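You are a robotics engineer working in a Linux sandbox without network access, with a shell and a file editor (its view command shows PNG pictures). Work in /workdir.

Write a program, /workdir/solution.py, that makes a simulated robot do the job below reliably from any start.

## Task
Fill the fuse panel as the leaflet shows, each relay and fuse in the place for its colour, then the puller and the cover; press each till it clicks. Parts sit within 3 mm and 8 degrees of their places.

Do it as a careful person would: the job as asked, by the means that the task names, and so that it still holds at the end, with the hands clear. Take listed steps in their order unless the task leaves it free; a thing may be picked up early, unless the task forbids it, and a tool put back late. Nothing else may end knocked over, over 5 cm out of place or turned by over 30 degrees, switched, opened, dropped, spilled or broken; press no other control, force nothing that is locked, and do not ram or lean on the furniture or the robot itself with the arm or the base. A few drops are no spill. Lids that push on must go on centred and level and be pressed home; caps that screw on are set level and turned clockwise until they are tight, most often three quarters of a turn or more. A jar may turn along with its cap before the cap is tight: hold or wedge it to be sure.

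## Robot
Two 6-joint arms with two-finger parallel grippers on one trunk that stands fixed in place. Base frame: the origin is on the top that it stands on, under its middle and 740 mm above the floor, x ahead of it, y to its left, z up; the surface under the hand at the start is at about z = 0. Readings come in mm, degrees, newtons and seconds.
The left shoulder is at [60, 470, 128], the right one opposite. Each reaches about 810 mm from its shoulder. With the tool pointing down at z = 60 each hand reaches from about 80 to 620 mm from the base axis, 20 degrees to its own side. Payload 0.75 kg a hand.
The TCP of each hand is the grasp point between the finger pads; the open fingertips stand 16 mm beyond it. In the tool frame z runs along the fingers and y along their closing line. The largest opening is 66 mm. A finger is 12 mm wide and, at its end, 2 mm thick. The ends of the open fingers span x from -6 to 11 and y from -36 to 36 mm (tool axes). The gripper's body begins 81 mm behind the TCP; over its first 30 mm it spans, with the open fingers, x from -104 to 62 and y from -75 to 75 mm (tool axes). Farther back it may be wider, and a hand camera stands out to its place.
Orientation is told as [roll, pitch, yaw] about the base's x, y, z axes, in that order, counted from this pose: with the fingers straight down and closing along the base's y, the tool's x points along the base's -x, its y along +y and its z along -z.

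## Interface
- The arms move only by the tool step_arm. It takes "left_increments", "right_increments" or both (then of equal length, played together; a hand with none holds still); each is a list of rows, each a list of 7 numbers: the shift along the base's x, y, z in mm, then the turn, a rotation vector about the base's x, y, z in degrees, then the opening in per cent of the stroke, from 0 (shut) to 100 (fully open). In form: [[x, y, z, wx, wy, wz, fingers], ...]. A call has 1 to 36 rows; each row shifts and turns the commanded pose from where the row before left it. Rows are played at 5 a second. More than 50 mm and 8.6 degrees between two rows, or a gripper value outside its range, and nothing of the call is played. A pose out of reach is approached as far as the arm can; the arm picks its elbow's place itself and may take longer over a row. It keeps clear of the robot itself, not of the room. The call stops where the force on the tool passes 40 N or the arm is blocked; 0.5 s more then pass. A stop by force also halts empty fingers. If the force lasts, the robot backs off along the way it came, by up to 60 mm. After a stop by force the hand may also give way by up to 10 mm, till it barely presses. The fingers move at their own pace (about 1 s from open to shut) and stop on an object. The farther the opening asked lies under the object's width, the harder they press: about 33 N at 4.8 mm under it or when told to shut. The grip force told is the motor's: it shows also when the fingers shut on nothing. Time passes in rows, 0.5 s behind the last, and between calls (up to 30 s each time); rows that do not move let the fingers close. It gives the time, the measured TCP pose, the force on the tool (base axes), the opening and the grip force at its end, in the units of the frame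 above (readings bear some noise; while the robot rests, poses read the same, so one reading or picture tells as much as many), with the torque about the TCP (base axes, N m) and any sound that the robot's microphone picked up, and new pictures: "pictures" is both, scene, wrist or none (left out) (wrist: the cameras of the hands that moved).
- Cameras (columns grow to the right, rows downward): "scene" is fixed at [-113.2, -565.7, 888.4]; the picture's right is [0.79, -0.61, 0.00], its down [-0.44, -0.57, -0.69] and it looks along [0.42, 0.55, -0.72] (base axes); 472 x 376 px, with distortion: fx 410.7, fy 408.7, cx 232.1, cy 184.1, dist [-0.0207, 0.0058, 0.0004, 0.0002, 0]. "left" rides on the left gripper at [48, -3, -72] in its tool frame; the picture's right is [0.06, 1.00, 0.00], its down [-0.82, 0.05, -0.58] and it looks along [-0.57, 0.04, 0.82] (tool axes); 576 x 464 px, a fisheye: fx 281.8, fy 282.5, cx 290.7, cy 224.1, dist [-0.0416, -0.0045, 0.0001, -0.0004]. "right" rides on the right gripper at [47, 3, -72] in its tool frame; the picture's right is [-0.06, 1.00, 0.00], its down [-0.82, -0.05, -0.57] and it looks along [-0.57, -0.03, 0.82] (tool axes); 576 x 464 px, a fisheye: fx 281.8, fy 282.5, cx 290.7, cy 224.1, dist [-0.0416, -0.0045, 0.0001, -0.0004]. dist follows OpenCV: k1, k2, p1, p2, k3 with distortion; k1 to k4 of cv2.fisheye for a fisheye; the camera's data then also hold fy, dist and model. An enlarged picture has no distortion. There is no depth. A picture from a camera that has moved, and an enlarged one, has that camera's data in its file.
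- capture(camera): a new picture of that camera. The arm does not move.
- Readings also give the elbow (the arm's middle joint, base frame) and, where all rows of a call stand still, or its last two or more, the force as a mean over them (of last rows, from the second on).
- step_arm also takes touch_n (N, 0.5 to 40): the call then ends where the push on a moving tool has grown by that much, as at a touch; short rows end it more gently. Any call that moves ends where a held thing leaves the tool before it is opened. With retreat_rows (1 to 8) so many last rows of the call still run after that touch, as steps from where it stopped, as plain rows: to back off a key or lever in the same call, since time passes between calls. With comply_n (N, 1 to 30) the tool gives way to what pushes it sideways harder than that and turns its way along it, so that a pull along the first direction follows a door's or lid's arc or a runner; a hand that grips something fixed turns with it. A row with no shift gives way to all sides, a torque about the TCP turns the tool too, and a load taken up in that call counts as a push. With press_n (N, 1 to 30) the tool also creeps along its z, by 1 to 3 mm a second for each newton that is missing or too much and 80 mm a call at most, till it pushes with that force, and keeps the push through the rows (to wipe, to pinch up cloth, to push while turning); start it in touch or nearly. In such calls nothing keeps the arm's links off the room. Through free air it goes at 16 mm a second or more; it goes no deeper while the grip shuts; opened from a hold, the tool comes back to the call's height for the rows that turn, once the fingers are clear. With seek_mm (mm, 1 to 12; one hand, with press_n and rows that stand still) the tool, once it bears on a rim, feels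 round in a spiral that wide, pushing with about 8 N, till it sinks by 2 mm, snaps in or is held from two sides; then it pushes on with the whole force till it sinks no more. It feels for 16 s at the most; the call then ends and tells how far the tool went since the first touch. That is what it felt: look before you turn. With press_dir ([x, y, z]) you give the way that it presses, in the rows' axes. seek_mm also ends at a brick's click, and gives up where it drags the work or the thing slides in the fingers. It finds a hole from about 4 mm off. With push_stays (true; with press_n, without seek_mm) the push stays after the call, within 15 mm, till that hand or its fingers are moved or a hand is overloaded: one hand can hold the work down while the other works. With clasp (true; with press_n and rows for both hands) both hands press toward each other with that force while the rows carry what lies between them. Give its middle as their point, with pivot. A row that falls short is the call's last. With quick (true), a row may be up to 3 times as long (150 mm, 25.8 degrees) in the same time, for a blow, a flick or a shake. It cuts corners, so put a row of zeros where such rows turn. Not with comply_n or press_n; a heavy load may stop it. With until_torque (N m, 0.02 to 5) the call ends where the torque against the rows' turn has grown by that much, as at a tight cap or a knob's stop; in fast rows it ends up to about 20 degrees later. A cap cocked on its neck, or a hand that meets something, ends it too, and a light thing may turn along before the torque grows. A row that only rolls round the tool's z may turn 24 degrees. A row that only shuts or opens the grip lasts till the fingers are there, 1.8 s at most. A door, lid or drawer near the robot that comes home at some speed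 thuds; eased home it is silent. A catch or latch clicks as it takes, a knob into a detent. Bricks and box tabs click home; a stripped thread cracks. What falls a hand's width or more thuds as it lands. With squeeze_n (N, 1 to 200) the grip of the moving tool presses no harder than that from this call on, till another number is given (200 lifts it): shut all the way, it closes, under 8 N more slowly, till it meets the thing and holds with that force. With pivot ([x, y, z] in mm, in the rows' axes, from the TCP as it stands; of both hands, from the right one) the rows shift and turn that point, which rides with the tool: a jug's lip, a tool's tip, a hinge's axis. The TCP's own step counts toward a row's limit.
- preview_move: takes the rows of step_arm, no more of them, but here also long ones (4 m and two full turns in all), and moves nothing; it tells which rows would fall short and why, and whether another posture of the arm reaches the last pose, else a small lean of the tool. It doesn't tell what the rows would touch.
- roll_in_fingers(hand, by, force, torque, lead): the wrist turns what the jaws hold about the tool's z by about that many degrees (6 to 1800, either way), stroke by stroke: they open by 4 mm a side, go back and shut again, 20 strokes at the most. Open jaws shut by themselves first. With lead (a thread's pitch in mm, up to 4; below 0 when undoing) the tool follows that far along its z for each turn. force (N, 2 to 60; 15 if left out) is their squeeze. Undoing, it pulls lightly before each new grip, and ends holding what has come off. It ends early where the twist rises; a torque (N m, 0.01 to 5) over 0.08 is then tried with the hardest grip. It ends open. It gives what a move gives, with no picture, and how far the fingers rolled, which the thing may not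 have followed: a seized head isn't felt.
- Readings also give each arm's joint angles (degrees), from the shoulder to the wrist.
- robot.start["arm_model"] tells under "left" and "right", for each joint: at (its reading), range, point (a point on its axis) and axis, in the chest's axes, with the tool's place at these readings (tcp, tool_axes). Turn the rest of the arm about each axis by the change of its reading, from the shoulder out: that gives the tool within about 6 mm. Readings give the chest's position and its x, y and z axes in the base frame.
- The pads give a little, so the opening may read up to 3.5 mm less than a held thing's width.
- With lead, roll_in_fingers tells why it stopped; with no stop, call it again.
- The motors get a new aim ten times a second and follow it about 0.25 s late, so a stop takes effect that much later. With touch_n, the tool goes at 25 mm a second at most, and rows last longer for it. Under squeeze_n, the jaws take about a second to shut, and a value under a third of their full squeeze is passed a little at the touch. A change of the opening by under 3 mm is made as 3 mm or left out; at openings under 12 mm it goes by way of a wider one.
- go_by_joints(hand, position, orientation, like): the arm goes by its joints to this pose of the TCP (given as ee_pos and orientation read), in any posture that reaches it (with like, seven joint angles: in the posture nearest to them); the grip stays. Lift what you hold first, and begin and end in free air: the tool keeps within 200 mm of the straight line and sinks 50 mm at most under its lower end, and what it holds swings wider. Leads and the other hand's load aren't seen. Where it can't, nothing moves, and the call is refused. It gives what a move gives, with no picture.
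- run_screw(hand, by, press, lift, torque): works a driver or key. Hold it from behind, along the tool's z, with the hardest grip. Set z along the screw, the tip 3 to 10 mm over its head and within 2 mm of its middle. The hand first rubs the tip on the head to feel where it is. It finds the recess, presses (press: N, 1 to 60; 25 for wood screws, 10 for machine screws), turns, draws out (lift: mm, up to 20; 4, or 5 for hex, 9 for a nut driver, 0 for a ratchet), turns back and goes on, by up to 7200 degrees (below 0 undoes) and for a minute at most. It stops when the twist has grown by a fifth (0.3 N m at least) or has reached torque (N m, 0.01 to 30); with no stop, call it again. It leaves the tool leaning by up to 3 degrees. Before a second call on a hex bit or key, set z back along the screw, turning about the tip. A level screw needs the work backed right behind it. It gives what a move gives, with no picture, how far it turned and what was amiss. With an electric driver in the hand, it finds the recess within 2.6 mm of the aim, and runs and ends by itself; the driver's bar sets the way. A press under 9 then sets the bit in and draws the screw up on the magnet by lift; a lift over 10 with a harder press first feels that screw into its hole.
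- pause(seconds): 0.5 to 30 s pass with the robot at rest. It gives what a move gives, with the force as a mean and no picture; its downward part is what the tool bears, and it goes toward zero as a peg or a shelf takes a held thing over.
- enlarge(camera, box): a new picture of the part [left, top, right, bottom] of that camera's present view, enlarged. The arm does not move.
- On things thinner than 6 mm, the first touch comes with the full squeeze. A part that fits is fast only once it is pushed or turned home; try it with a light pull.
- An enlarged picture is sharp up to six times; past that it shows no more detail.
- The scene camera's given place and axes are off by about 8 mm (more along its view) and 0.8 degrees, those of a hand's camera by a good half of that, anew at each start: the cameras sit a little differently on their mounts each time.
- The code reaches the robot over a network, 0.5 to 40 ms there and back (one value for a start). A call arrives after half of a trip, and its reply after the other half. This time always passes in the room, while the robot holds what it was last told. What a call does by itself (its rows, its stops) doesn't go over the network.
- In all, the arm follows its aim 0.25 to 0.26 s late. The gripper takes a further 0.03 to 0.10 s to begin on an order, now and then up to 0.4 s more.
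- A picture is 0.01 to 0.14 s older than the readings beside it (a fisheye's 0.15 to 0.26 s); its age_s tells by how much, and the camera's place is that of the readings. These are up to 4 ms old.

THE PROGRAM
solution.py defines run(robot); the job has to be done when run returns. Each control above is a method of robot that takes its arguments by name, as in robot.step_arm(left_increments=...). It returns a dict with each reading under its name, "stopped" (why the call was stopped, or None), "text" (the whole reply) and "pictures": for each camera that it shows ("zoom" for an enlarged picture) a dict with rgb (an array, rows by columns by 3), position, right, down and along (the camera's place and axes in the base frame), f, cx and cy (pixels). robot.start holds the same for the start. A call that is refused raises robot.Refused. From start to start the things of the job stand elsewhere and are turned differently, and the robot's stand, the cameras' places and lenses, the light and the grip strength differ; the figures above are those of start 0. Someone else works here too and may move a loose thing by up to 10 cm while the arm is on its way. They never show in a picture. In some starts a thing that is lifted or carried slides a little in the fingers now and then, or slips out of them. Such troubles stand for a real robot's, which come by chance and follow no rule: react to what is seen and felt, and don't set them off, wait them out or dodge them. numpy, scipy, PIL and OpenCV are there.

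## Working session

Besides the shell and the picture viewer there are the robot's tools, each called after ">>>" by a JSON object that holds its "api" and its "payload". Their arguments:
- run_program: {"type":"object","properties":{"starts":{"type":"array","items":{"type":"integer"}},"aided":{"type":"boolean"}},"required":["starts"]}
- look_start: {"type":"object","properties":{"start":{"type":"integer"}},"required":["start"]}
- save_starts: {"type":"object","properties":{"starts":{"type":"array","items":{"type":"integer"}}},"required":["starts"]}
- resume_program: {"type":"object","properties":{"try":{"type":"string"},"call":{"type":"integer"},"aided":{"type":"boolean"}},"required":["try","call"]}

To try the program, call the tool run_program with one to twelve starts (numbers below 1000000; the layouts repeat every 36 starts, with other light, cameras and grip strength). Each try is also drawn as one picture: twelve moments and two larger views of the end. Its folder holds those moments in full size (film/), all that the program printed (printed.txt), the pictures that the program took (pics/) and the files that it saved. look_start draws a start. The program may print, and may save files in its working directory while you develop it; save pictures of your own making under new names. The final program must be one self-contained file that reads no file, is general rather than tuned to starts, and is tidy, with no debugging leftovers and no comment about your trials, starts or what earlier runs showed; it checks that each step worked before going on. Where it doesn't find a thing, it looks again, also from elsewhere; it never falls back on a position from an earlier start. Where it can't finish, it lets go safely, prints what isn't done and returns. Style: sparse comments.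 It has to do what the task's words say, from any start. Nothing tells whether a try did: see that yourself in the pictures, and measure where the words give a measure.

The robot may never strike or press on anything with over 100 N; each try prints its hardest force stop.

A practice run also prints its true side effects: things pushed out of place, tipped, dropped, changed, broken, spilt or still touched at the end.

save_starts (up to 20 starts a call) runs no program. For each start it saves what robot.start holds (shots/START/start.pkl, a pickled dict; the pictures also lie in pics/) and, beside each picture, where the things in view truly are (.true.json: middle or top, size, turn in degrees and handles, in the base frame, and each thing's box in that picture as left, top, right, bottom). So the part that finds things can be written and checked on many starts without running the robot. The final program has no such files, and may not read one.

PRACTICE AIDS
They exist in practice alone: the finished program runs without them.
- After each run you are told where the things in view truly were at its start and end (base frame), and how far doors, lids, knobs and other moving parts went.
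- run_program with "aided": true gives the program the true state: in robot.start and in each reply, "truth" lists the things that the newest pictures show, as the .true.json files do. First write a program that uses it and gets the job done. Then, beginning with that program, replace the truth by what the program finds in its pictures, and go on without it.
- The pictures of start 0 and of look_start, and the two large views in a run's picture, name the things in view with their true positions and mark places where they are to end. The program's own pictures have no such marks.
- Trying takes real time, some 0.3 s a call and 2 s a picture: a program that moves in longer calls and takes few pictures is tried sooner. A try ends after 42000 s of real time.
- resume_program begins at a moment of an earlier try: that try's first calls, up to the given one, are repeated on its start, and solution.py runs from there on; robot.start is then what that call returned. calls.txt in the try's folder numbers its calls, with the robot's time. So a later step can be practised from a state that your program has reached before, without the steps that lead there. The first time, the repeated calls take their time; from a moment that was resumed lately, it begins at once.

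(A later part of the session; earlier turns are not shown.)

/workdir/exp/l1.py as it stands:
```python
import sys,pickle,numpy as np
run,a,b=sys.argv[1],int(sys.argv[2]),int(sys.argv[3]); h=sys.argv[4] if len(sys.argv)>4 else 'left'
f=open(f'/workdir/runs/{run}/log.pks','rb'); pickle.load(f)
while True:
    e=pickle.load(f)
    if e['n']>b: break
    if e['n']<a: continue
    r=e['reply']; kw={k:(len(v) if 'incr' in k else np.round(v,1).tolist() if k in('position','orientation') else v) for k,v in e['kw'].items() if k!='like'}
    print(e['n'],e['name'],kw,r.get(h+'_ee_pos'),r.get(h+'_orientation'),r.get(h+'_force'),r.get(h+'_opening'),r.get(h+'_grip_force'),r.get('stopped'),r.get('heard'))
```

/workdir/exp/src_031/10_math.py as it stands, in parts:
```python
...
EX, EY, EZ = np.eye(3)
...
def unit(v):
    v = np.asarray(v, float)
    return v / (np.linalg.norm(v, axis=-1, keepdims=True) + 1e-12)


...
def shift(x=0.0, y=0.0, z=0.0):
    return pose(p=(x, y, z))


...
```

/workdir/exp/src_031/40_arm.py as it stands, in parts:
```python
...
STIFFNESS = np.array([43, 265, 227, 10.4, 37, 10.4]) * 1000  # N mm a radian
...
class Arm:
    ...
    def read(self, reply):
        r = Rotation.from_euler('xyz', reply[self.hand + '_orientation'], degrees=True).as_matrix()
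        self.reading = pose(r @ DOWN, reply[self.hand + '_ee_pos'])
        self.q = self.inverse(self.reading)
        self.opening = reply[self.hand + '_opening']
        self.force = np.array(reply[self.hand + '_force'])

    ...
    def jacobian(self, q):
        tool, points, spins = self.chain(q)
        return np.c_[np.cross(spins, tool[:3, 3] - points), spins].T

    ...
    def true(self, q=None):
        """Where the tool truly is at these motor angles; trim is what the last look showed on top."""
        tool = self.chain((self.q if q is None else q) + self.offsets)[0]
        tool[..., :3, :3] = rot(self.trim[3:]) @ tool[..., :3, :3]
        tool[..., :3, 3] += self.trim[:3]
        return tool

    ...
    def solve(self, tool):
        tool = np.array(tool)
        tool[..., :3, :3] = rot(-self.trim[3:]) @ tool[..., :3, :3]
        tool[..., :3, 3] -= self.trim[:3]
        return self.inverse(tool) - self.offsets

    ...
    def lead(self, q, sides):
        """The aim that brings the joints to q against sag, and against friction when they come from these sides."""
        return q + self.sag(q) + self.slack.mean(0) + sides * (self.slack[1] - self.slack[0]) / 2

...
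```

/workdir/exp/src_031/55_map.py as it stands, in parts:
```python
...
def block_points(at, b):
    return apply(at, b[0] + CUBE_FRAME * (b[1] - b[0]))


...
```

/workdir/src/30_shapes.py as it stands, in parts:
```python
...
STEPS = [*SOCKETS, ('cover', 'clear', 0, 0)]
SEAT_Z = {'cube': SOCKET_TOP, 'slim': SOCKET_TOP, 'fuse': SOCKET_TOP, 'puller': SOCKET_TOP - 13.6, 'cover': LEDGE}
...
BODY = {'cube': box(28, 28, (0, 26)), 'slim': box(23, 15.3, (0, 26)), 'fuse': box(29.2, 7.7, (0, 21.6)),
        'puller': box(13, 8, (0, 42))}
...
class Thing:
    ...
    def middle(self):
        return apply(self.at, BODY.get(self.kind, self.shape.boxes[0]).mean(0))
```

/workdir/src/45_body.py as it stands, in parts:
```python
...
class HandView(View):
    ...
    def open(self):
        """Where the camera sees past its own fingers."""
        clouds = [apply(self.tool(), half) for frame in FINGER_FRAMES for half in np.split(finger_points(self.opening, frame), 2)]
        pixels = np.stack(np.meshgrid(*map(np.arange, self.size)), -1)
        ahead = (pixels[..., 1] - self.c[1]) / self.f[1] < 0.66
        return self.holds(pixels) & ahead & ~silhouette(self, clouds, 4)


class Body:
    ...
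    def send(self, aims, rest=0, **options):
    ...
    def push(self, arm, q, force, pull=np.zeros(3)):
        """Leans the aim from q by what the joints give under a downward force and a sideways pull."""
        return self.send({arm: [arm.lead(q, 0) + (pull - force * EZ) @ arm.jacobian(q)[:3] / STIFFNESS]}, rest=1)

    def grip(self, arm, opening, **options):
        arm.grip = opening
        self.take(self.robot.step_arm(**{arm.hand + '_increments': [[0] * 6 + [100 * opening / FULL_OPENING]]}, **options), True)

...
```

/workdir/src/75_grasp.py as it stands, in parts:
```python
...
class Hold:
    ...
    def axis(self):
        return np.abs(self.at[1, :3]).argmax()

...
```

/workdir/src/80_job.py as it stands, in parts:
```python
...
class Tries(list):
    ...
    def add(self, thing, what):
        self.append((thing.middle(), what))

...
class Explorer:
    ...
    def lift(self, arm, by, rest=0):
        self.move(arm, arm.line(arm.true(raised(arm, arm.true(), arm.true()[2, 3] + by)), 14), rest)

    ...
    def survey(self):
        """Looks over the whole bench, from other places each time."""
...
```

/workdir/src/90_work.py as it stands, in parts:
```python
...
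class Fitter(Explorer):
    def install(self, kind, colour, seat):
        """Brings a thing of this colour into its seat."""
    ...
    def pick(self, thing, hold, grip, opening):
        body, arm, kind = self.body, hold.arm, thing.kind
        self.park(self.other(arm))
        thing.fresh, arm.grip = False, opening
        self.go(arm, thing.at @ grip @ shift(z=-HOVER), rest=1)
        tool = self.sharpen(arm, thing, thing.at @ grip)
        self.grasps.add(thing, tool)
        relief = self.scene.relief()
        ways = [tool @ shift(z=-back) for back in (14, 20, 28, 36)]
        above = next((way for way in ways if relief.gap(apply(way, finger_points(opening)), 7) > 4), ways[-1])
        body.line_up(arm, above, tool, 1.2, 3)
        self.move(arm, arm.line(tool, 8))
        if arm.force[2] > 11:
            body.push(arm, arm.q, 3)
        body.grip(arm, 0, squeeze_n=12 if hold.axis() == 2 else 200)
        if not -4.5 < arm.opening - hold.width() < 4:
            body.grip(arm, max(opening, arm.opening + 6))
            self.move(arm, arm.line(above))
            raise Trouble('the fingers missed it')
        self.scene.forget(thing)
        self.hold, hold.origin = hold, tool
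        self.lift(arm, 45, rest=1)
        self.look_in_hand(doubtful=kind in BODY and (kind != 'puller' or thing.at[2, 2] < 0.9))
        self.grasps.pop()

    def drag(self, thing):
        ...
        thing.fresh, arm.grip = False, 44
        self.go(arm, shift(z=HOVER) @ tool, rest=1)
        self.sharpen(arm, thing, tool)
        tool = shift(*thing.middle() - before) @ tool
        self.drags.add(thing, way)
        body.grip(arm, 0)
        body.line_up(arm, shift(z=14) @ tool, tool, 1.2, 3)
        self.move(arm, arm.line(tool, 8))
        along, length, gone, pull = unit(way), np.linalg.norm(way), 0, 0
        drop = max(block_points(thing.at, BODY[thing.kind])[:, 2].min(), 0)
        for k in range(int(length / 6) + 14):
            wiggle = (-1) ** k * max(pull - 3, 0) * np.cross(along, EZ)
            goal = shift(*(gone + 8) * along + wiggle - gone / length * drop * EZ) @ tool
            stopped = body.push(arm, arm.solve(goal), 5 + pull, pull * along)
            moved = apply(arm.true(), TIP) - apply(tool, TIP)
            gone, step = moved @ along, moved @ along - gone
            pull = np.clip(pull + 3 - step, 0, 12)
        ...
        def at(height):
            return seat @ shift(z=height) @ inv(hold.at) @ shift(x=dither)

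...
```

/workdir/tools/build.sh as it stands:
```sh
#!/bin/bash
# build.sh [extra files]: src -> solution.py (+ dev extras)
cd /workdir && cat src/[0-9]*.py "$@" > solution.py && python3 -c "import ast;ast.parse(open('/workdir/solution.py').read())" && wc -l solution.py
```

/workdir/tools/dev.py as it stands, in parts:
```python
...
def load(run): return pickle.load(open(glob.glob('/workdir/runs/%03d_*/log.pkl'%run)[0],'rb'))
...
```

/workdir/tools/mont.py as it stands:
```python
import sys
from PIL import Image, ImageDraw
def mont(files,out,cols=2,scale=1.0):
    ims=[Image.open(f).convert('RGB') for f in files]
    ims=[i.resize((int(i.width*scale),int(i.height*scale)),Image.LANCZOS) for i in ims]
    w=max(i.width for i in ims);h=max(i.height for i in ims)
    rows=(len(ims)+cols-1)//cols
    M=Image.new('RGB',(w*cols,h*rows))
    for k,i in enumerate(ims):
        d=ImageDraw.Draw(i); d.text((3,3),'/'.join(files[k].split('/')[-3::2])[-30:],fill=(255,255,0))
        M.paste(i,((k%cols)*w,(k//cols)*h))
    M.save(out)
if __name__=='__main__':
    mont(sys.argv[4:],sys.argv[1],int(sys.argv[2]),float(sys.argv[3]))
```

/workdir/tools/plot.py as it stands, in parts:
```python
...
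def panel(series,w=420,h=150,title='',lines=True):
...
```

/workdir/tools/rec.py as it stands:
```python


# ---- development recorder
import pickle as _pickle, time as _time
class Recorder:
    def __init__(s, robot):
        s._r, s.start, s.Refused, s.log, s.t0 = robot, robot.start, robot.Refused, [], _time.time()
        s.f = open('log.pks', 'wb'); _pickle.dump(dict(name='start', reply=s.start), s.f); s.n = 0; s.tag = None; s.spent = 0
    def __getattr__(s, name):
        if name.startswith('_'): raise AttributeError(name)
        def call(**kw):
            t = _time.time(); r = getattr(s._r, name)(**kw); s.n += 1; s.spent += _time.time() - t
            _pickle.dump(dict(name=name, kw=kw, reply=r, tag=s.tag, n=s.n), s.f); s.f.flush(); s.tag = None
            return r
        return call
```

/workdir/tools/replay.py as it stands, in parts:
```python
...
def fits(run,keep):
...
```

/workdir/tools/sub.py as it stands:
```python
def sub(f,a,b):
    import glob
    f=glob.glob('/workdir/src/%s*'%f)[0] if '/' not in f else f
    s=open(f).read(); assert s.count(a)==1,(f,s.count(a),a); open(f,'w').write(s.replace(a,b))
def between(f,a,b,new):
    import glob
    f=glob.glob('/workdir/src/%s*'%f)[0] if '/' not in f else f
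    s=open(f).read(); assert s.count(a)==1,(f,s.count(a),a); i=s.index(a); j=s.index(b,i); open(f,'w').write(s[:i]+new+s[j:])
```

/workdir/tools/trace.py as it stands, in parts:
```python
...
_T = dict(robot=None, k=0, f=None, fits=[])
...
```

```bash
cd /workdir; for d in runs/033*82 runs/034*; do echo $d; tail -n +2 $d/trace.txt | cut -c1-150 | grep -v "fit sight" | head -48; done
```

```text
runs/033_start82
[34] survey 10 [318.  -14.    0.    0.   -0.    0.2] [array([ 0.6, -0.5,  0.2, -0.6, -0.1, -3.8]), array([-1.2, -0.6,  1. ,  3.2, -1.1,  4.6])] carrie
[34]   examine yellow?[279, 111, 9]0.95
[37]     seen yellow[278, 106, 10]0.84
[37]   drag yellow[278, 106, 10]0.84 ('left', 'tilt 0', array([22.6, 22.6,  0. ]))
[39]     fit behold left 0.84 n144 [ 0.3  0.4  1.  -0.2  0.2  0.3]
[40]     grip left 0.0 0.0 25.1 [ 1.7 -1.6  2.3]
[42]     line_up [-0.9  0.2 -0.5]
[44]     push 5 [278.9 106.7  15.9  -0.3 179.9  -0.4] [-1.6  2.8  5.6] [] 
[45]     push 5 [279.  106.8  15.9   0.  179.9  -0.4] [-0.5 -1.9  7.6] [] 
[46]     push 5 [ 279.1  106.9   15.6   -0.7 -179.9    0.9] [-1.  -4.9 10.5] [] 
[47]     push 5 [ 279.2  106.9   15.8   -1.6 -179.8    1.3] [-3.8 -5.5 10.9] [] 
[48]     push 5 [ 279.4  106.7   15.7   -2.2 -179.6    1.8] [-4.2 -7.4 12.5] [] 
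[49]     push 5 [ 279.6  106.8   15.7   -2.8 -179.7    2.6] [-5.2 -8.8 14.1] [] 
[50]     push 5 [ 279.8  107.    15.7   -3.6 -179.6    2.9] [ -7.1 -10.9  12.6] [] 
[51]     push 5 [ 279.5  111.1   15.6   -4.5 -179.3    2.9] [-10.4 -10.4  13.3] [] 
[52]     push 5 [ 279.6  111.6   15.5   -5.3 -179.1    3. ] [-11.5  -9.7  14.2] [] 
[53]     push 5 [ 279.1  113.6   15.2   -6.1 -178.8    2.9] [-14.6 -10.5  14.7] [] 
[54]     push 5 [ 278.8  115.5   15.1   -6.7 -178.5    3.1] [-15.7  -9.9  16.1] [] 
[55]     push 5 [ 279.   117.2   15.1   -7.5 -178.2    3.1] [-17.1 -12.3  13.9] [] 
[56]     push 0 [ 278.8  118.1   14.9   -7.5 -178.2    3.1] [ 2.3 -4.6  0.3] [] 
[57] expected [279.5 117.5   4. ]
[57]   examine yellow?[279, 118, 4]0.84
[60]     seen yellow[281, 109, 10]0.85
[60]   examine yellow[281, 109, 10]0.85
[63]     seen yellow[281, 109, 10]0.84 yellow[401, 115, 4]0.83 brown?[326, 169, 28]0.08
[63]   drag yellow[281, 109, 10]0.84 ('left', 'tilt 0', array([-5.2, 19.3,  0. ]))
[65]     fit behold left 0.96 n163 [-1.2  1.5 -0.6 -0.9  0.6  0.7]
[66]     grip left 0.0 0.0 22.9 [-3.1  3.2 -0.7]
[68]     line_up [ 0.7  0.1 -0.2]
[70]     push 5 [ 281.6  106.1   17.5    0.1 -180.    -0. ] [ 1.3 -1.5  7.5] [] 
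[71]     push 5 [281.5 106.2  17.5  -0.1 179.6  -1.1] [ 3.4 -7.7  8.4] [] 
[72]     push 5 [280.5 109.   17.1  -0.1 179.3  -2.1] [  4.9 -11.3   7.3] [] 
[73]     push 5 [278.7 114.1  16.4   0.1 179.2  -2.4] [  4.9 -11.4   8.3] [] 
[74]     push 5 [276.8 120.1  15.4   0.2 179.2  -2.4] [ 4.2 -9.8  7.8] [] 
[75]     push 5 [274.6 126.   14.7   0.3 179.2  -2.4] [  3.8 -10.5   8.5] [] 
[76]     push 5 [ 270.3  142.3    4.2    0.3 -179.4   -1.1] [ 2.8 -4.9 -0.5] [] 
[77]     push 0 [ 270.2  142.4    4.1    0.3 -179.4   -1.1] [ 1.3 -1.6 -0.8] [] 
[78] expected [270.5 142.1   5.2]
[78]   examine yellow?[270, 142, 5]0.84
[81]     seen yellow[401, 115, 4]0.83 brown?[326, 169, 28]0.08 yellow?[281, 108, 10]0.72
[81]   examine yellow?[281, 108, 10]0.72
[84]     seen yellow[401, 115, 4]0.83 brown?[326, 169, 28]0.08 yellow[281, 109, 10]0.83
[84]   drag yellow[281, 109, 10]0.83 ('left', 'tilt 0', array([20., -0.,  0.]))
[86]     fit behold left 0.88 n157 [ 0.4  0.4  0.7  0.  -0.  -0.3]
[87]     grip left 0.0 0.0 16.9 [ 1.2 -1.   1.7]
[89]     line_up [-0.3  0.7  0.1]
[91]     push 5 [281.8 110.2  15.9  -0.1 179.8  -0. ] [0.3 1.8 6.2] [] 
[92]     push 5 [282.  110.2  15.9   0.2 179.8  -0. ] [-5.4  5.8 10.4] [] 
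runs/034_start82
[34] survey 10 [318.  -13.8   0.    0.   -0.    0.2] [array([ 0.7, -0.6,  0.3, -0.6, -0.2, -3.8]), array([-1.2, -0.5,  0.8,  3.2, -1. ,  4.6])] carrie
[34]   examine yellow?[279, 113, 9]1.05
[37]     seen yellow[278, 107, 10]0.85
[37]   drag yellow[278, 107, 10]0.85 ('left', 'tilt 0', array([39.8, 23. ,  0. ]))
[39]     fit behold left 0.86 n148 [ 0.4  0.3  0.9 -0.2  0.3  0.4]
[40]     grip left 0.0 0.0 25.2 [ 2.6 -2.5  2.1]
[42]     line_up [-1.  -0.1 -0.5]
[44]     push 5 [279.7 108.   16.    0.5 179.9  -0.1] [-4.   2.8  7.1] [] 
[45]     push 6.5741543587673545 [280.8 108.2  15.9   1.3 179.7  -0.2] [-6.3 -1.8  8.4] [] 
[46]     push 8.45603353874406 [287.  111.9  15.9   2.2 178.5   1.1] [-9.4 -1.7  9.7] [] 
[47]     push 5.0 [286.9 112.   15.9   0.8 179.9  -0.5] [-2.7 -0.9 10.8] [] 
[48]     push 8.072271000325637 [288.6 112.9  15.9   2.2 179.2   0.4] [-9.4 -1.4 10.9] [] 
[49]     push 9.059836408526458 [319.2 136.5   9.2  -1.3 177.6   3.4] [ 1.2 -1.3  2.8] [] 
[50]     push 0 [319.7 135.9   9.1  -1.3 177.5   3.2] [ 1.1 -0.3 -0.2] [] 
[51] expected [319.2 136.5   4. ]
[51]   examine yellow?[319, 136, 4]0.85
[54]     seen yellow[278, 107, 10]0.77
[54]   examine yellow[278, 107, 10]0.77
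[57]     seen yellow[278, 108, 10]0.90
[57]   drag yellow[278, 108, 10]0.90 ('left', 'tilt 0', array([86.9, 23.3,  0. ]))
[59]     fit behold left 0.85 n144 [ 0.7  0.3  0.2  0.3  0.1 -0.3]
[60]     grip left 0.0 0.0 22.3 [ 0.4 -0.1  2.8]
[64]     line_up [-0.5 -0.4 -0.6]
[66]     push 5 [ 277.8  108.9   15.6  -23.9 -178.1    0.6] [-7.3  4.6  6.5] [] 
[67]     push 8.279721991332947 [280.4 109.4  15.8  25.5 177.4   0.5] [-12.1   2.1  12.7] [] 
[68]     push 8.634629763461282 [282.9 109.8  15.9  26.3 176.9   1. ] [-14.1   4.1  12.8] [] 
[69]     push 9.093599235957385 [290.4 112.9  16.3  26.  176.3   1.1] [-10.2   0.1  11.3] [] 
[70]     push 5.0 [ 294.1  114.5   15.6  -23.8 -178.4   -0.4] [-7.8  7.9 10. ] [] 
[71]     push 5.0 [ 294.3  114.3   15.7  -24.2 -178.2   -0.1] [-7.6  7.2 11.4] [] 
[72]     push 7.8976589279456775 [318.3 130.3   6.4  22.6 177.6   3.3] [-3.1  3.8  0.7] [] 
[73]     push 5.0 [ 326.6  124.4    7.3  -23.3 -178.1   -0.8] [-6.7  6.9  0.7] [] 
[74]     push 5.0 [ 331.8  126.7    6.9  -23.3 -178.1   -0.8] [-5.3  6.4  0.4] [] 
[75]     push 5.0 [ 337.1  128.4    6.4  -23.3 -178.1   -0.8] [-5.   6.7 -0.1] [] 
[76]     push 5.0 [ 342.1  130.1    5.8  -23.5 -178.1   -0.8] [-5.5  6.4  0.2] [] 
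[77]     push 5.0 [ 347.1  130.9    5.7  -23.3 -178.1   -0.8] [-6.   6.5  0.5] [] 
[78]     push 5.0 [ 351.1  131.9    5.8  -23.3 -178.1   -0.8] [-5.7  7.1  1. ] [] 
[79]     push 5.0 [ 354.1  132.3    4.8  -23.5 -178.1   -0.8] [-6.4  5.6  0.6] [] 
[80]     push 5.0 [ 357.   132.3    5.   -23.5 -178.1   -0.8] [-5.9  7.2  0.4] [] 
[81]     push 5.189687291917849 [ 361.9  134.1    5.3  -23.3 -178.1   -0.7] [-6.6  6.4 -0.4] [] 
[82]     push 5.0 [ 365.9  135.3    5.1  -23.3 -178.1   -0.9] [-6.3  6.3  0.4] [] 
[83]     push 0 [ 365.7  135.6    5.1  -23.3 -178.    -0.9] [-1.5  1.6 -1.4] [] 
[84] expected [365.9 135.3   4. ]
[84]   examine yellow?[366, 135, 4]0.90
[87]     fit pullers left 0.29 n17 [-5.7  3.1 -0.  -0.  -0.1 -0.4]
[87]     seen yellow[400, 116, 4]0.88
[87] END real=80
```

```bash
cd /workdir; python3 tools/mont.py v/a.jpg 3 0.8 runs/034_start82/t0037_close.jpg runs/034_start82/t0039_behold.jpg runs/034_start82/t0057_close.jpg; python3 - <<'E'
import pickle,glob
exec(open('/workdir/tools/dev.py').read())
f=open('/workdir/runs/034_start82/fits.pks','rb')
import numpy as np
np.set_printoptions(precision=2,suppress=True)
while True:
    try: d=pickle.load(f)
    except EOFError: break
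    if d['who']=='behold': print(d['n'],d['at'])
E
grep -v "fit sight\|line_up" runs/031_start82/trace.txt | sed -n '/INSTALL 6/,$p' | cut -c1-130 | head -90
```

```text
39 [[ -0.35  -0.     0.94 268.23]
 [  0.94  -0.01   0.35 103.69]
 [  0.01   1.     0.    10.48]
 [  0.     0.     0.     1.  ]]
59 [[ -0.38   0.     0.93 268.22]
 [  0.93   0.01   0.38 104.36]
 [ -0.01   1.    -0.01  10.44]
 [  0.     0.     0.     1.  ]]
[421] INSTALL 6 ('fuse', 'yellow') t=640 real=599 wait=560
[421]   examine yellow?[279, 113, 9]1.05
[424]     seen yellow[278, 106, 10]0.84
[424]   pick yellow[278, 106, 10]0.84 left axis 2 open+10 tilt 0 skew 0
[426]     fit behold left 0.86 n157 [-0.4 -0.8  0.9 -0.1 -0.2 -0.4]
[430]     grip left 0.0 36.4 10.3 [-1.3  0.5  5.1]
[432]     fit look_in_hand left 0.61 n65 [-3.   0.3  2.   0.9  2.4  2.3]
[432]     fit look_in_hand left 0.73 n81 [-5.9 -1.7  1.6  0.9  0.6 11.2]
[432]   set down [186.4  -4.4  18.5]
[433] TROUBLE the yellow fuse slipped out of the left hand
[433]   recover
[436]   examine yellow?[402, 117, 5]0.96
[439]     seen yellow[401, 116, 4]0.99
[439]   pick yellow[401, 116, 4]0.99 left axis 0 open+11 tilt 10 skew 15
[441]     fit behold left 0.91 n136 [ 0.4 -1.  -0.  -0.2  0.2 -0.1]
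[445]     grip left 0.0 28.1 32.7 [0.4 2.  9.8]
[447]     fit look_in_hand left 0.93 n138 [ 0.5  0.9  1.7  5.1 -3.9 -0.4]
[447]   hand over at [210.   0. 120.]
[449]     fit look_in_hand left 0.86 n128 [-0.1 -0.4  0.1 -0.1 -0.  -0.7]
[452]     fit hand_over right 0.75 n77 [ 3.2  2.3 -0.4  0.2 -0.2  0.1]
[458]     grip right 0.0 7.1 33.3 [-2.6 -6.5 -0.2]
[463]     fit look_in_hand right 0.91 n104 [-0.3 -0.1  0.7 -0.2  2.6 -0.1]
[463]   plug in right axis 1 depth 12.7 yaw 177
[466]     fit look_in_hand right 0.92 n106 [ 0.7  0.1  0.8  0.6 -1.2 -0.2]
[489]     push 6 [-0.3  0.3  5.6  0.5  0.1 -0.1] [-2.8 -9.3  6.5] [] 
[490]     push 12 [-0.5  0.2  5.   0.5  0.4 -0.3] [-2.3 -8.8 13.1] [] 
[491]     push 19 [-0.5  0.4  0.2  0.7  1.1 -0.6] [ 1.8 -0.5 18.3] ['snap'] 
[492]     push 26 [-0.7  0.4  0.2  0.8  1.2 -0.6] [ 4.9  9.2 27.5] ['snap'] 
[493]     push 0 [-0.4  0.3  0.1  0.6  1.4 -0.7] [ -4.9 -12.6  -5.4] ['snap'] 
[495]   plugged True
[495] INSTALL 7 ('fuse', 'blue') t=735 real=683 wait=641
[495]   examine blue?[449, -148, 5]0.94
[499]     seen blue[446, -151, 4]1.00
[499]   pick blue[446, -151, 4]1.00 right axis 0 open+10 tilt 0 skew 0
[501]     fit behold right 0.89 n153 [ 0.5 -1.6  0.6 -0.4  0.2  0.1]
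[507]     grip right 0.0 27.5 33.3 [0.7 0.8 6.6]
[509]     fit look_in_hand right 0.93 n143 [ 0.  -1.5  0.1 -3.9 -0.   0. ]
[509]   hand over at [210.   0. 120.]
[511]     fit look_in_hand right 0.90 n138 [ 0.   2.1 -0.3  4.8  0.1  0.2]
[514]     fit hand_over left 0.84 n84 [-2.3 -1.1 -0.1 -0.3 -0.5  0.2]
[518]     grip left 0.0 7.8 32.9 [-0.4  5.   0.2]
[523]     fit look_in_hand left 0.93 n105 [-0.6 -0.6 -1.1 -1.6  0.8  0.3]
[523]   plug in left axis 1 depth 10.9 yaw 1
[525]     fit look_in_hand left 0.91 n101 [-1.   0.3  1.1 -0.1  1.   1.1]
[534]     push 6 [-0.1  0.5  6.4 -0.2 -0.2  0.2] [-2.3  3.5 10.6] [] 
[535]     push 12 [ 0.   0.4  4.8 -0.2 -0.2  0.3] [-0.3 -0.5 15.8] [] 
[536]     push 19 [0.2 0.6 0.1 0.1 0.1 0.4] [-0.2 -0.8 15.6] ['snap'] 
[537]     push 26 [0.3 0.7 0.1 0.1 0.1 0.4] [ 0.8 -0.2 23.3] ['snap'] 
[538]     push 0 [0.1 0.5 0.1 0.4 0.1 0.5] [-5.3 10.9  0.9] ['snap'] 
[540]   plugged True
[540] INSTALL 8 ('fuse', 'green') t=791 real=724 wait=681
[540]   examine green?[467, 87, 5]1.06
[543]     seen green[466, 87, 4]0.90
[543]   pick green[466, 87, 4]0.90 left axis 0 open+10 tilt 0 skew 0
[545]     fit behold left 0.91 n149 [ 0.5  1.8 -1.6  0.1 -0.2 -0. ]
[553]     grip left 0.0 27.7 32.5 [ 3.2 -1.9  6.7]
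[555]     fit look_in_hand left 0.93 n138 [0.1 0.7 1.2 3.8 0.2 0.3]
[555]   hand over at [170.   0. 120.]
[557]     fit look_in_hand left 0.92 n138 [-0.1 -0.1  0.1  0.5  0.   0.2]
[560]     fit hand_over right 0.82 n80 [ 1.2  1.6 -0.7  0.   0.4 -0.7]
[566]     grip right 0.0 7.7 33.0 [-2.4 -6.4  0.5]
[571]     fit look_in_hand right 0.94 n107 [ 0.4 -0.4  0.  -0.7  1.1 -0.5]
[571]   plug in right axis 1 depth 12.1 yaw 1
[573]     fit look_in_hand right 0.86 n96 [-1.3 -0.1  1.8  0.4  2.5 -1.4]
[586]     push 6 [-0.3  1.1  6.2  0.4  0.3 -0.6] [ 1.7  0.6 12.1] [] 
[587]     push 12 [ 0.   0.9  4.9  0.5  0.6 -0.8] [ 0.7 -0.7 17.2] [] 
[588]     push 19 [-0.2  0.8  0.9  0.7  1.1 -1. ] [ 3.1  2.3 19.8] ['snap'] 
[589]     push 26 [-0.3  0.7  0.8  0.9  1.6 -1.3] [ 0.6 -4.5 23.4] ['snap'] 
[590]     push 0 [-0.1  0.6  0.7  0.9  1.6 -1.3] [ 0.7 -0.4  2.1] ['snap'] 
[592]   plugged True
[592] INSTALL 9 ('fuse', 'red') t=848 real=769 wait=724
[592]   examine red?[410, -34, 5]1.06
[595]     seen red[408, -35, 4]0.83
[595]   pick red[408, -35, 4]0.83 right axis 2 open+10 tilt 0 skew 0
[598]     fit behold right 0.95 n179 [-0.7 -0.2 -1.  -0.2 -0.1  0.1]
[602]     grip right 0.0 32.6 9.4 [6.4 9.2 8. ]
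[604]     fit look_in_hand right 0.89 n168 [ 0.4  1.6  0.3 -0.8  0.4  3. ]
[604]   set down [188.2 -92.9  17.5]
[610]   pick red[194, -98, 7]0.90 right axis 0 open+10 tilt 0 skew 0
[612]     fit behold right 0.82 n140 [-1.  -4.7 -0.5 -0.2  0.5  0.2]
[616]     eased [-0.9 -3.   1. ]
[617]     grip right 0.0 27.5 33.0 [-1.4 -3.5  1.5]
[619]     fit look_in_hand right 0.86 n128 [-0.1 -1.8  0.1  0.4 -0.   0.3]
[619]   hand over at [170.   0. 120.]
[621]     fit look_in_hand right 0.94 n145 [ 0.   0.5 -0.2  0.7 -0.7 -0.7]
[624]     fit hand_over left 0.87 n87 [-3.   1.1  0.1 -0.1  0.3  0.6]
[628]     grip left 0.0 7.8 32.7 [-1.   6.5 -0.7]
[633]     fit look_in_hand left 0.92 n104 [-0.9 -0.7  0.2 -1.9  0.8  0.1]
[633]   plug in left axis 1 depth 12.2 yaw 1
[635]     fit look_in_hand left 0.82 n95 [-1.3 -0.2  1.3 -0.7  2.1 -0.2]
```

View /workdir/v/a.jpg

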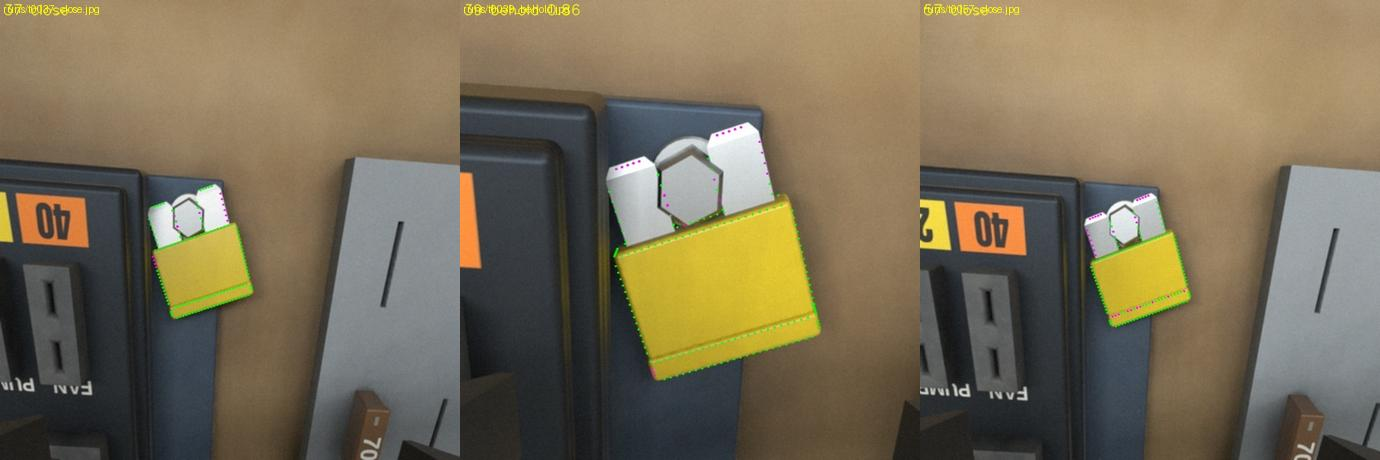

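```bash
cd /workdir; grep -n "squeeze_n" exp/src_02[0-9]/90* | cut -c1-150; grep -v "fit sight\|line_up\|push\|fit hand_over" runs/031_start82/trace.txt | sed -n '/INSTALL 10/,$p' | cut -c1-120 | head -70; ls runs/031_start82/t043[0-3]*
```

```text
exp/src_022/90_work.py:114:        body.grip(arm, 0, squeeze_n=12 if hold.axis() == 2 else 200)
exp/src_022/90_work.py:178:        body.grip(taker, 0, squeeze_n=200)
exp/src_024/90_work.py:122:        body.grip(arm, 0, squeeze_n=12 if hold.axis() == 2 else 200)
exp/src_024/90_work.py:186:        body.grip(taker, 0, squeeze_n=200)
exp/src_025/90_work.py:124:        body.grip(arm, 0, squeeze_n=12 if hold.axis() == 2 else 200)
exp/src_025/90_work.py:188:        body.grip(taker, 0, squeeze_n=200)
exp/src_026/90_work.py:124:        body.grip(arm, 0, squeeze_n=12 if hold.axis() == 2 else 200)
exp/src_026/90_work.py:188:        body.grip(taker, 0, squeeze_n=200)
exp/src_027/90_work.py:124:        body.grip(arm, 0, squeeze_n=12 if hold.axis() == 2 else 200)
exp/src_027/90_work.py:188:        body.grip(taker, 0, squeeze_n=200)
exp/src_028/90_work.py:122:        body.grip(arm, 0, squeeze_n=12 if hold.axis() == 2 else 200)
exp/src_028/90_work.py:192:        body.grip(taker, 0, squeeze_n=200)
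exp/src_029/90_work.py:122:        body.grip(arm, 0, squeeze_n=12 if hold.axis() == 2 else 200)
exp/src_029/90_work.py:192:        body.grip(taker, 0, squeeze_n=200)
[652] INSTALL 10 ('fuse', 'yellow') t=947 real=838 wait=789
[652]   examine yellow?[182, -16, 11]0.60
[656]     seen 
[675] survey 10 [317.8 -13.8   0.    0.   -0.    0.2] [array([ 0.6, -0.5,  0.1, -0.6,  0.1, -3.9]), array([-1.2, -0.6,  
[675]   examine yellow?[279, 107, 10]0.55
[678]     seen yellow[277, 107, 10]0.84
[678]   pick yellow[277, 107, 10]0.84 left axis 2 open+10 tilt 0 skew 0
[680]     fit behold left 0.88 n164 [-0.5 -0.8  0.9 -0.1 -0.2 -0.3]
[684]     grip left 0.0 37.1 9.5 [ 0.7 -1.7 10.5]
[686] TROUBLE the fingers missed it
[686]   recover
[688]   examine yellow[278, 107, 9]0.84
[691]     fit pullers left 0.42 n27 [-5.6 -3.2 -0.   0.3 -0.2 -0.2]
[691]     seen yellow[278, 107, 10]0.81 brown?[327, 169, 27]0.15
[691]   pick yellow[278, 107, 10]0.81 left axis 2 open+10 tilt 20 skew 0
[693]     fit behold left 0.85 n152 [-0.7  3.  -0.6 -0.4  0.8  0.8]
[699]     grip left 0.0 32.5 9.8 [-0.7  1.7  0.8]
[701]     STOPPED stopped in row 5 (left hand): the held thing left the tool; the commanded pose is now the measured one
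[701] TROUBLE the left hand was stopped: stopped in row 5 (left hand): the held thing left the tool; the commanded pose 
[701]   recover
[705]   examine yellow?[270, 100, 17]0.60
[708]     seen brown?[327, 169, 27]0.15 yellow?[282, 108, 22]0.38
[708]   examine yellow?[282, 108, 22]0.38
[711]     seen yellow[280, 107, 10]0.75 brown?[327, 169, 27]0.36
[711]   pick yellow[280, 107, 10]0.75 left axis 2 open+10 tilt 20 skew 0
[713]     fit behold left 0.87 n119 [-0.6 -0.4 -1.3  0.   2.3 -0.1]
[717]     grip left 0.0 34.7 9.7 [-4.1  7.4  2.6]
[719]     fit look_in_hand left 0.65 n73 [-4.  -0.3  1.5 -0.4 -0.1 -0.7]
[719]     fit look_in_hand left 0.70 n78 [-2.8 -8.5  0.9 -0.2 -0.2  1.5]
[719]   set down [187.3   1.4  24.4]
[720] TROUBLE the yellow fuse slipped out of the left hand
[720]   recover
[723]   examine yellow?[183, -18, 11]0.60
[727]     seen brown?[327, 169, 27]0.36
[746] survey 10 [317.8 -13.8   0.    0.   -0.    0.2] [array([ 0.6, -0.5,  0.1, -0.6,  0.1, -3.9]), array([-1.2, -0.6,  
[746]   examine yellow?[280, 106, 10]0.92
[749]     seen 
[768] survey 10 [317.8 -13.8   0.    0.   -0.    0.2] [array([ 0.6, -0.5,  0.1, -0.6,  0.1, -3.9]), array([-1.2, -0.6,  
[768]   examine yellow?[278, 106, 11]0.44
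[771]     seen 
[790] survey 10 [317.8 -13.8   0.    0.   -0.    0.2] [array([ 0.6, -0.5,  0.1, -0.6,  0.1, -3.9]), array([-1.2, -0.6,  
[790]   examine yellow?[280, 105, 11]0.55
[793]     seen 
[794] END real=986
runs/031_start82/t0432_look_in_hand.jpg
```

```bash
cd /workdir; python3 tools/mont.py v/a.jpg 3 0.7 runs/031_start82/t0426_behold.jpg runs/031_start82/t0432_look_in_hand.jpg runs/031_start82/t0719_look_in_hand.jpg; python3 exp/l1.py 031_start82 428 435 left | cut -c1-200
```

```text
428 go_by_joints {'hand': 'left', 'position': [270.9, 108.3, 35.8], 'orientation': [0.6, -0.2, -74.7]} [268.6, 108.0, 33.1] [0.6, 0.1, -74.4] [-0.2, -1.0, 2.2] 43.0 0.1 None None
429 step_arm {'left_increments': 2} [268.4, 109.6, 19.6] [0.6, 0.1, -74.5] [0.2, -1.8, 2.2] 43.0 0.1 None None
430 step_arm {'left_increments': 1, 'squeeze_n': 12} [265.6, 109.1, 18.7] [0.2, 0.1, -74.7] [-1.3, 0.5, 5.1] 36.4 10.3 None None
431 step_arm {'left_increments': 5} [267.6, 109.4, 64.3] [0.1, 0.1, -74.5] [-0.1, 0.5, -4.8] 21.4 0.0 None None
432 enlarge {'camera': 'left', 'box': [199, 110, 381, 291]} None None None None None None None
433 step_arm {'left_increments': 13} [181.7, -4.2, 44.9] [2.4, -10.6, -95.8] [0.7, -1.3, 3.0] 0.0 25.7 None None
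434 step_arm {'left_increments': 1} [181.8, -2.9, 42.6] [2.3, -10.1, -95.9] [-1.5, 2.4, 1.4] 43.5 0.0 None None
435 step_arm {'left_increments': 4} [181.3, -5.1, 106.5] [2.1, -9.9, -95.9] [0.1, 0.6, -4.8] 43.5 0.0 None None
```

View /workdir/v/a.jpg

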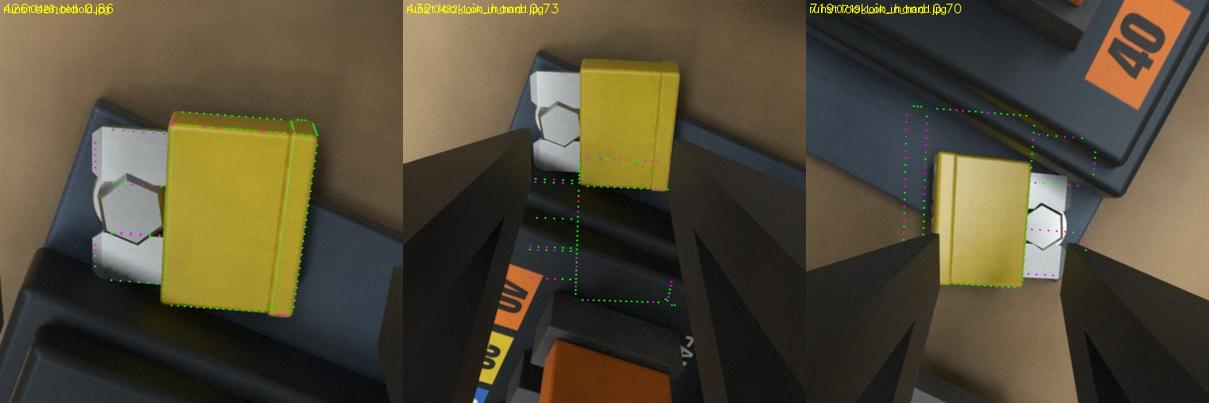

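```bash
cd /workdir; sed -n '/    def drag(self/,/    def look_in_hand/p' runs/033_start82/solution.py | tail -18; grep -n "def push" -A3 runs/033_start82/solution.py; cat tools/sub.py; cat src/40_arm* | sed -n 1,60p
```

```text
        tool = shift(*thing.middle() - before) @ tool
        self.drags.add(thing, way)
        body.grip(arm, 0)
        body.line_up(arm, shift(z=14) @ tool, tool, 1.2, 3)
        self.move(arm, arm.line(tool, 8))
        length, drop = np.linalg.norm(way), max(block_points(thing.at, BODY[thing.kind])[:, 2].min(), 0)
        for s in np.arange(0, length + 40, 6) / length:
            q = arm.solve(shift(*s * way - min(s, 1) * drop * EZ) @ tool)
            stopped = body.push(arm, q, 5)
            moved = (arm.true() - tool)[:3, 3]
            if stopped or moved @ way > length ** 2:
                break
        body.push(arm, arm.q, 0)
        self.lift(arm, 40)
        thing.at, thing.sure, thing.sights = shift(*moved * [1, 1, 0] - drop * EZ) @ thing.at, False, []
        return True

    def look_in_hand(self, doubtful=False):
771:    def push(self, arm, q, force):
772-        """Leans the aim down from q by what the joints give under this force."""
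773-        return self.send({arm: [arm.lead(q, 0) - force * arm.jacobian(q)[2] / STIFFNESS]}, rest=1)
774-
def sub(f,a,b):
    import glob
    f=glob.glob('/workdir/src/%s*'%f)[0] if '/' not in f else f
    s=open(f).read(); assert s.count(a)==1,(f,s.count(a),a); open(f,'w').write(s.replace(a,b))
def between(f,a,b,new):
    import glob
    f=glob.glob('/workdir/src/%s*'%f)[0] if '/' not in f else f
    s=open(f).read(); assert s.count(a)==1,(f,s.count(a),a); i=s.index(a); j=s.index(b,i); open(f,'w').write(s[:i]+new+s[j:])


# ---------------------------------------------------------------- arms

DOWN = np.diag([-1.0, 1.0, -1.0])
LIMITS = np.array([[-170, -85, 22, -150, 18, -171], [170, 78, 162, 150, 122, 171]]) * DEG
FRICTION = np.array([0.27, 0.55, 0.45, 0.1, 0.12, 0.33]) * DEG  # by how much a joint trails its aim
STIFFNESS = np.array([43, 265, 227, 10.4, 37, 10.4]) * 1000  # N mm a radian
FULL_OPENING = 66.0


def about(axis, angles):
    """Rotations about a base axis (0, 1, 2), for an array of angles."""
    r = np.zeros(np.shape(angles) + (3, 3))
    i, j = (axis + 1) % 3, (axis + 2) % 3
    r[..., axis, axis] = 1
    r[..., i, i] = r[..., j, j] = np.cos(angles)
    r[..., j, i] = np.sin(angles)
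    r[..., i, j] = -r[..., j, i]
    return r


def ease(n):
    return (1 - np.cos(np.pi * np.arange(1, n + 1) / n)) / 2


def sides_of(change):
    return np.sign(change) * (np.abs(change) > 0.1 * DEG)


class Arm:
    """Joint angles q are the motors'; the links truly stand at q + offsets."""

    def __init__(self, start, hand):
        model = start['arm_model'][hand]
        points = np.array(model['point'] + [model['tcp']]) + start['chest position']
        self.hand, self.shoulder = hand, points[1]
        self.links = np.linalg.norm(points[[3, 5, 7]] - points[[1, 3, 5]], axis=1)
        self.offsets, self.trim = np.zeros(6), np.zeros(6)
        self.slack = np.array([-FRICTION, FRICTION])
        self.read(start)
        self.aim, self.grip = self.q + self.sag(self.q), FULL_OPENING
        self.gain = bench_gain(start['pictures'][hand]['rgb'])
        self.lens = View(start['pictures'][hand])
        self.mount = inv(self.reading) @ self.lens.told

    def read(self, reply):
        r = Rotation.from_euler('xyz', reply[self.hand + '_orientation'], degrees=True).as_matrix()
        self.reading = pose(r @ DOWN, reply[self.hand + '_ee_pos'])
        self.q = self.inverse(self.reading)
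        self.opening = reply[self.hand + '_opening']
        self.force = np.array(reply[self.hand + '_force'])

    def chain(self, q):
        """Tool poses, and a point and the axis of each joint."""
        q = np.asarray(q)
        r, p, points, spins = np.eye(3), self.shoulder + np.zeros(q.shape[:-1] + (3,)), [], []
        for i, (axis, length) in enumerate(zip((2, 1, 1, 2, 1, 2), (0, self.links[0], self.links[1], 0, 0, self.links[2]))):
            r = r @ about(axis, q[..., i])
            points.append(p)
```

```bash
cd /workdir; python3 - <<'E'
exec(open('tools/sub.py').read())
between('90',"        along, length, gone, pull = unit(way)","        body.push(arm, arm.q, 0)\n        self.lift(arm, 40)","""        length, drop = np.linalg.norm(way), max(block_points(thing.at, BODY[thing.kind])[:, 2].min(), 0)
        for s in np.arange(0, length + 40, 6) / length:
            stopped = body.push(arm, arm.solve(shift(*s * way - min(s, 1) * drop * EZ) @ tool), 5)
            moved = (arm.true() - tool)[:3, 3]
            if stopped or moved @ way > length ** 2:
                break
""")
between('45',"    def push(self","    def grip(","""    def push(self, arm, q, force):
        \"\"\"Leans the aim down from q by what the joints give under this force.\"\"\"
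        return self.send({arm: [arm.lead(q, 0) - force * arm.jacobian(q)[2] / STIFFNESS]}, rest=1)

""")
sub('90',"""        self.grasps.add(thing, tool)
        relief = self.scene.relief()
""","""        relief, first = self.scene.relief(), not self.grasps.at(thing)
        self.grasps.add(thing, tool)
""")
sub('90',"squeeze_n=12 if hold.axis() == 2 else 200","squeeze_n=12 if hold.axis() == 2 and first else 200")
E
cat > exp/e42.py <<'E'

def _run(robot):
    f = Fitter(robot); f.survey(); S = f.scene
    S.loose[:] = [t for t in S.loose if t.colour != 'yellow' or np.linalg.norm(t.middle()[:2] - (277, 107)) < 30]
    t = next(t for t in S.loose if t.colour == 'yellow')
    f.grasps.add(t, np.zeros((4, 4)))
    _T['limit'] = 5
    kind, colour, x, y = STEPS[6]
    f.install(kind, colour, S.panel.at @ shift(x, y, SEAT_Z[kind]))
E
grep -n "def due" -A5 src/60*; tools/build.sh tools/rec.py tools/trace.py exp/e42.py
```

```text
237:    def due(self):
238-        """The kind, colour and seat of what goes in next."""
239-        kind, colour, x, y = STEPS[len(self.seated)]
240-        return kind, colour, self.panel.at @ shift(x, y, SEAT_Z[kind])
241-
242-    def colours(self):
2434 solution.py
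```

>>> {"api": "run_program", "payload": {"starts": [82,46]}}

```text
start 82: the program ran to its end; ended at 177 s after 131 calls; force stops 0; side effects: none; picture: runs/035_start82/film.png
truly, at the start (base frame, mm): cube relay middle [202.0, -80.0, 14.0], turned 72.0 degrees; cube relay middle [466.0, -68.0, 14.0], turned 61.0 degrees; cube relay middle [433.0, -243.0, 14.0], turned 129.0 degrees; slim relay middle [196.0, 18.0, 8.0], turned -129.0 degrees; slim relay middle [204.0, -147.0, 8.0], turned -67.0 degrees; maxi fuse middle [472.0, 242.0, 4.0], turned -41.0 degrees; maxi fuse middle [404.0, 115.0, 4.0], turned 9.0 degrees; maxi fuse middle [439.0, -153.0, 4.0], turned -158.0 degrees; maxi fuse middle [121.0, 63.0, 4.0], turned -169.0 degrees; maxi fuse middle [405.0, -30.0, 4.0], turned 98.0 degrees; maxi fuse middle [270.0, 103.0, 12.0], turned -158.0 degrees; maxi fuse middle [202.0, 245.0, 4.0], turned -77.0 degrees; maxi fuse middle [466.0, 88.0, 4.0], turned 52.0 degrees; fuse puller middle [275.0, -307.0, 25.0], turned -112.0 degrees; panel cover middle [363.0, 425.0, 38.0], turned 179.0 degrees; spare fuse middle [325.0, 168.0, 21.0], turned -90.0 degrees
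truly, at the end (base frame, mm): cube relay middle [202.0, -80.0, 14.0], turned 72.0 degrees; cube relay middle [466.0, -68.0, 14.0], turned 61.0 degrees; cube relay middle [433.0, -243.0, 14.0], turned 129.0 degrees; slim relay middle [196.0, 18.0, 8.0], turned -129.0 degrees; slim relay middle [204.0, -147.0, 8.0], turned -67.0 degrees; maxi fuse middle [472.0, 242.0, 4.0], turned -41.0 degrees; maxi fuse middle [289.0, 40.0, 50.0], turned -90.0 degrees; maxi fuse middle [439.0, -153.0, 4.0], turned -158.0 degrees; maxi fuse middle [121.0, 63.0, 4.0], turned -169.0 degrees; maxi fuse middle [405.0, -30.0, 4.0], turned 98.0 degrees; maxi fuse middle [269.0, 104.0, 11.0], turned -48.0 degrees; maxi fuse middle [202.0, 245.0, 4.0], turned -77.0 degrees; maxi fuse middle [466.0, 88.0, 4.0], turned 52.0 degrees; panel cover middle [363.0, 425.0, 38.0], turned 179.0 degrees; spare fuse middle [325.0, 168.0, 21.0], turned -90.0 degrees; fuse carrier middle [325.0, 200.0, 8.0], turned -90.0 degrees
yellow fuse: the yellow fuse slipped out of the left hand
yellow fuse: it does not lie as expected

start 46: the program ran to its end; ended at 165 s after 109 calls; force stops 0; side effects: none; picture: runs/035_start46/film.png
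truly, at the start (base frame, mm): cube relay middle [202.0, -80.0, 14.0], turned 72.0 degrees; cube relay middle [466.0, -68.0, 14.0], turned 61.0 degrees; cube relay middle [433.0, -243.0, 14.0], turned 129.0 degrees; slim relay middle [196.0, 18.0, 8.0], turned -129.0 degrees; slim relay middle [204.0, -147.0, 8.0], turned -67.0 degrees; maxi fuse middle [472.0, 242.0, 4.0], turned -41.0 degrees; maxi fuse middle [404.0, 115.0, 4.0], turned 9.0 degrees; maxi fuse middle [439.0, -153.0, 4.0], turned -158.0 degrees; maxi fuse middle [121.0, 63.0, 4.0], turned -169.0 degrees; maxi fuse middle [405.0, -30.0, 4.0], turned 98.0 degrees; maxi fuse middle [270.0, 103.0, 12.0], turned -158.0 degrees; maxi fuse middle [202.0, 245.0, 4.0], turned -77.0 degrees; maxi fuse middle [466.0, 88.0, 4.0], turned 52.0 degrees; fuse puller middle [275.0, -307.0, 25.0], turned -112.0 degrees; panel cover middle [363.0, 425.0, 38.0], turned 179.0 degrees; spare fuse middle [325.0, 168.0, 21.0], turned -90.0 degrees
truly, at the end (base frame, mm): cube relay middle [202.0, -80.0, 14.0], turned 72.0 degrees; cube relay middle [466.0, -68.0, 14.0], turned 61.0 degrees; cube relay middle [433.0, -243.0, 14.0], turned 129.0 degrees; slim relay middle [196.0, 18.0, 8.0], turned -129.0 degrees; slim relay middle [204.0, -147.0, 8.0], turned -67.0 degrees; maxi fuse middle [472.0, 242.0, 4.0], turned -41.0 degrees; maxi fuse middle [289.0, 40.0, 50.0], turned -90.0 degrees; maxi fuse middle [121.0, 63.0, 4.0], turned -169.0 degrees; maxi fuse middle [405.0, -30.0, 4.0], turned 98.0 degrees; maxi fuse middle [269.0, 103.0, 15.0], turned -150.0 degrees; maxi fuse middle [202.0, 245.0, 4.0], turned -77.0 degrees; maxi fuse middle [466.0, 88.0, 4.0], turned 52.0 degrees; fuse puller middle [275.0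, -307.0, 25.0], turned -112.0 degrees; panel cover middle [363.0, 425.0, 38.0], turned 179.0 degrees; spare fuse middle [325.0, 168.0, 21.0], turned -90.0 degrees; fuse carrier middle [325.0, 200.0, 8.0], turned -90.0 degrees
yellow fuse: the yellow fuse slipped out of the left hand
```

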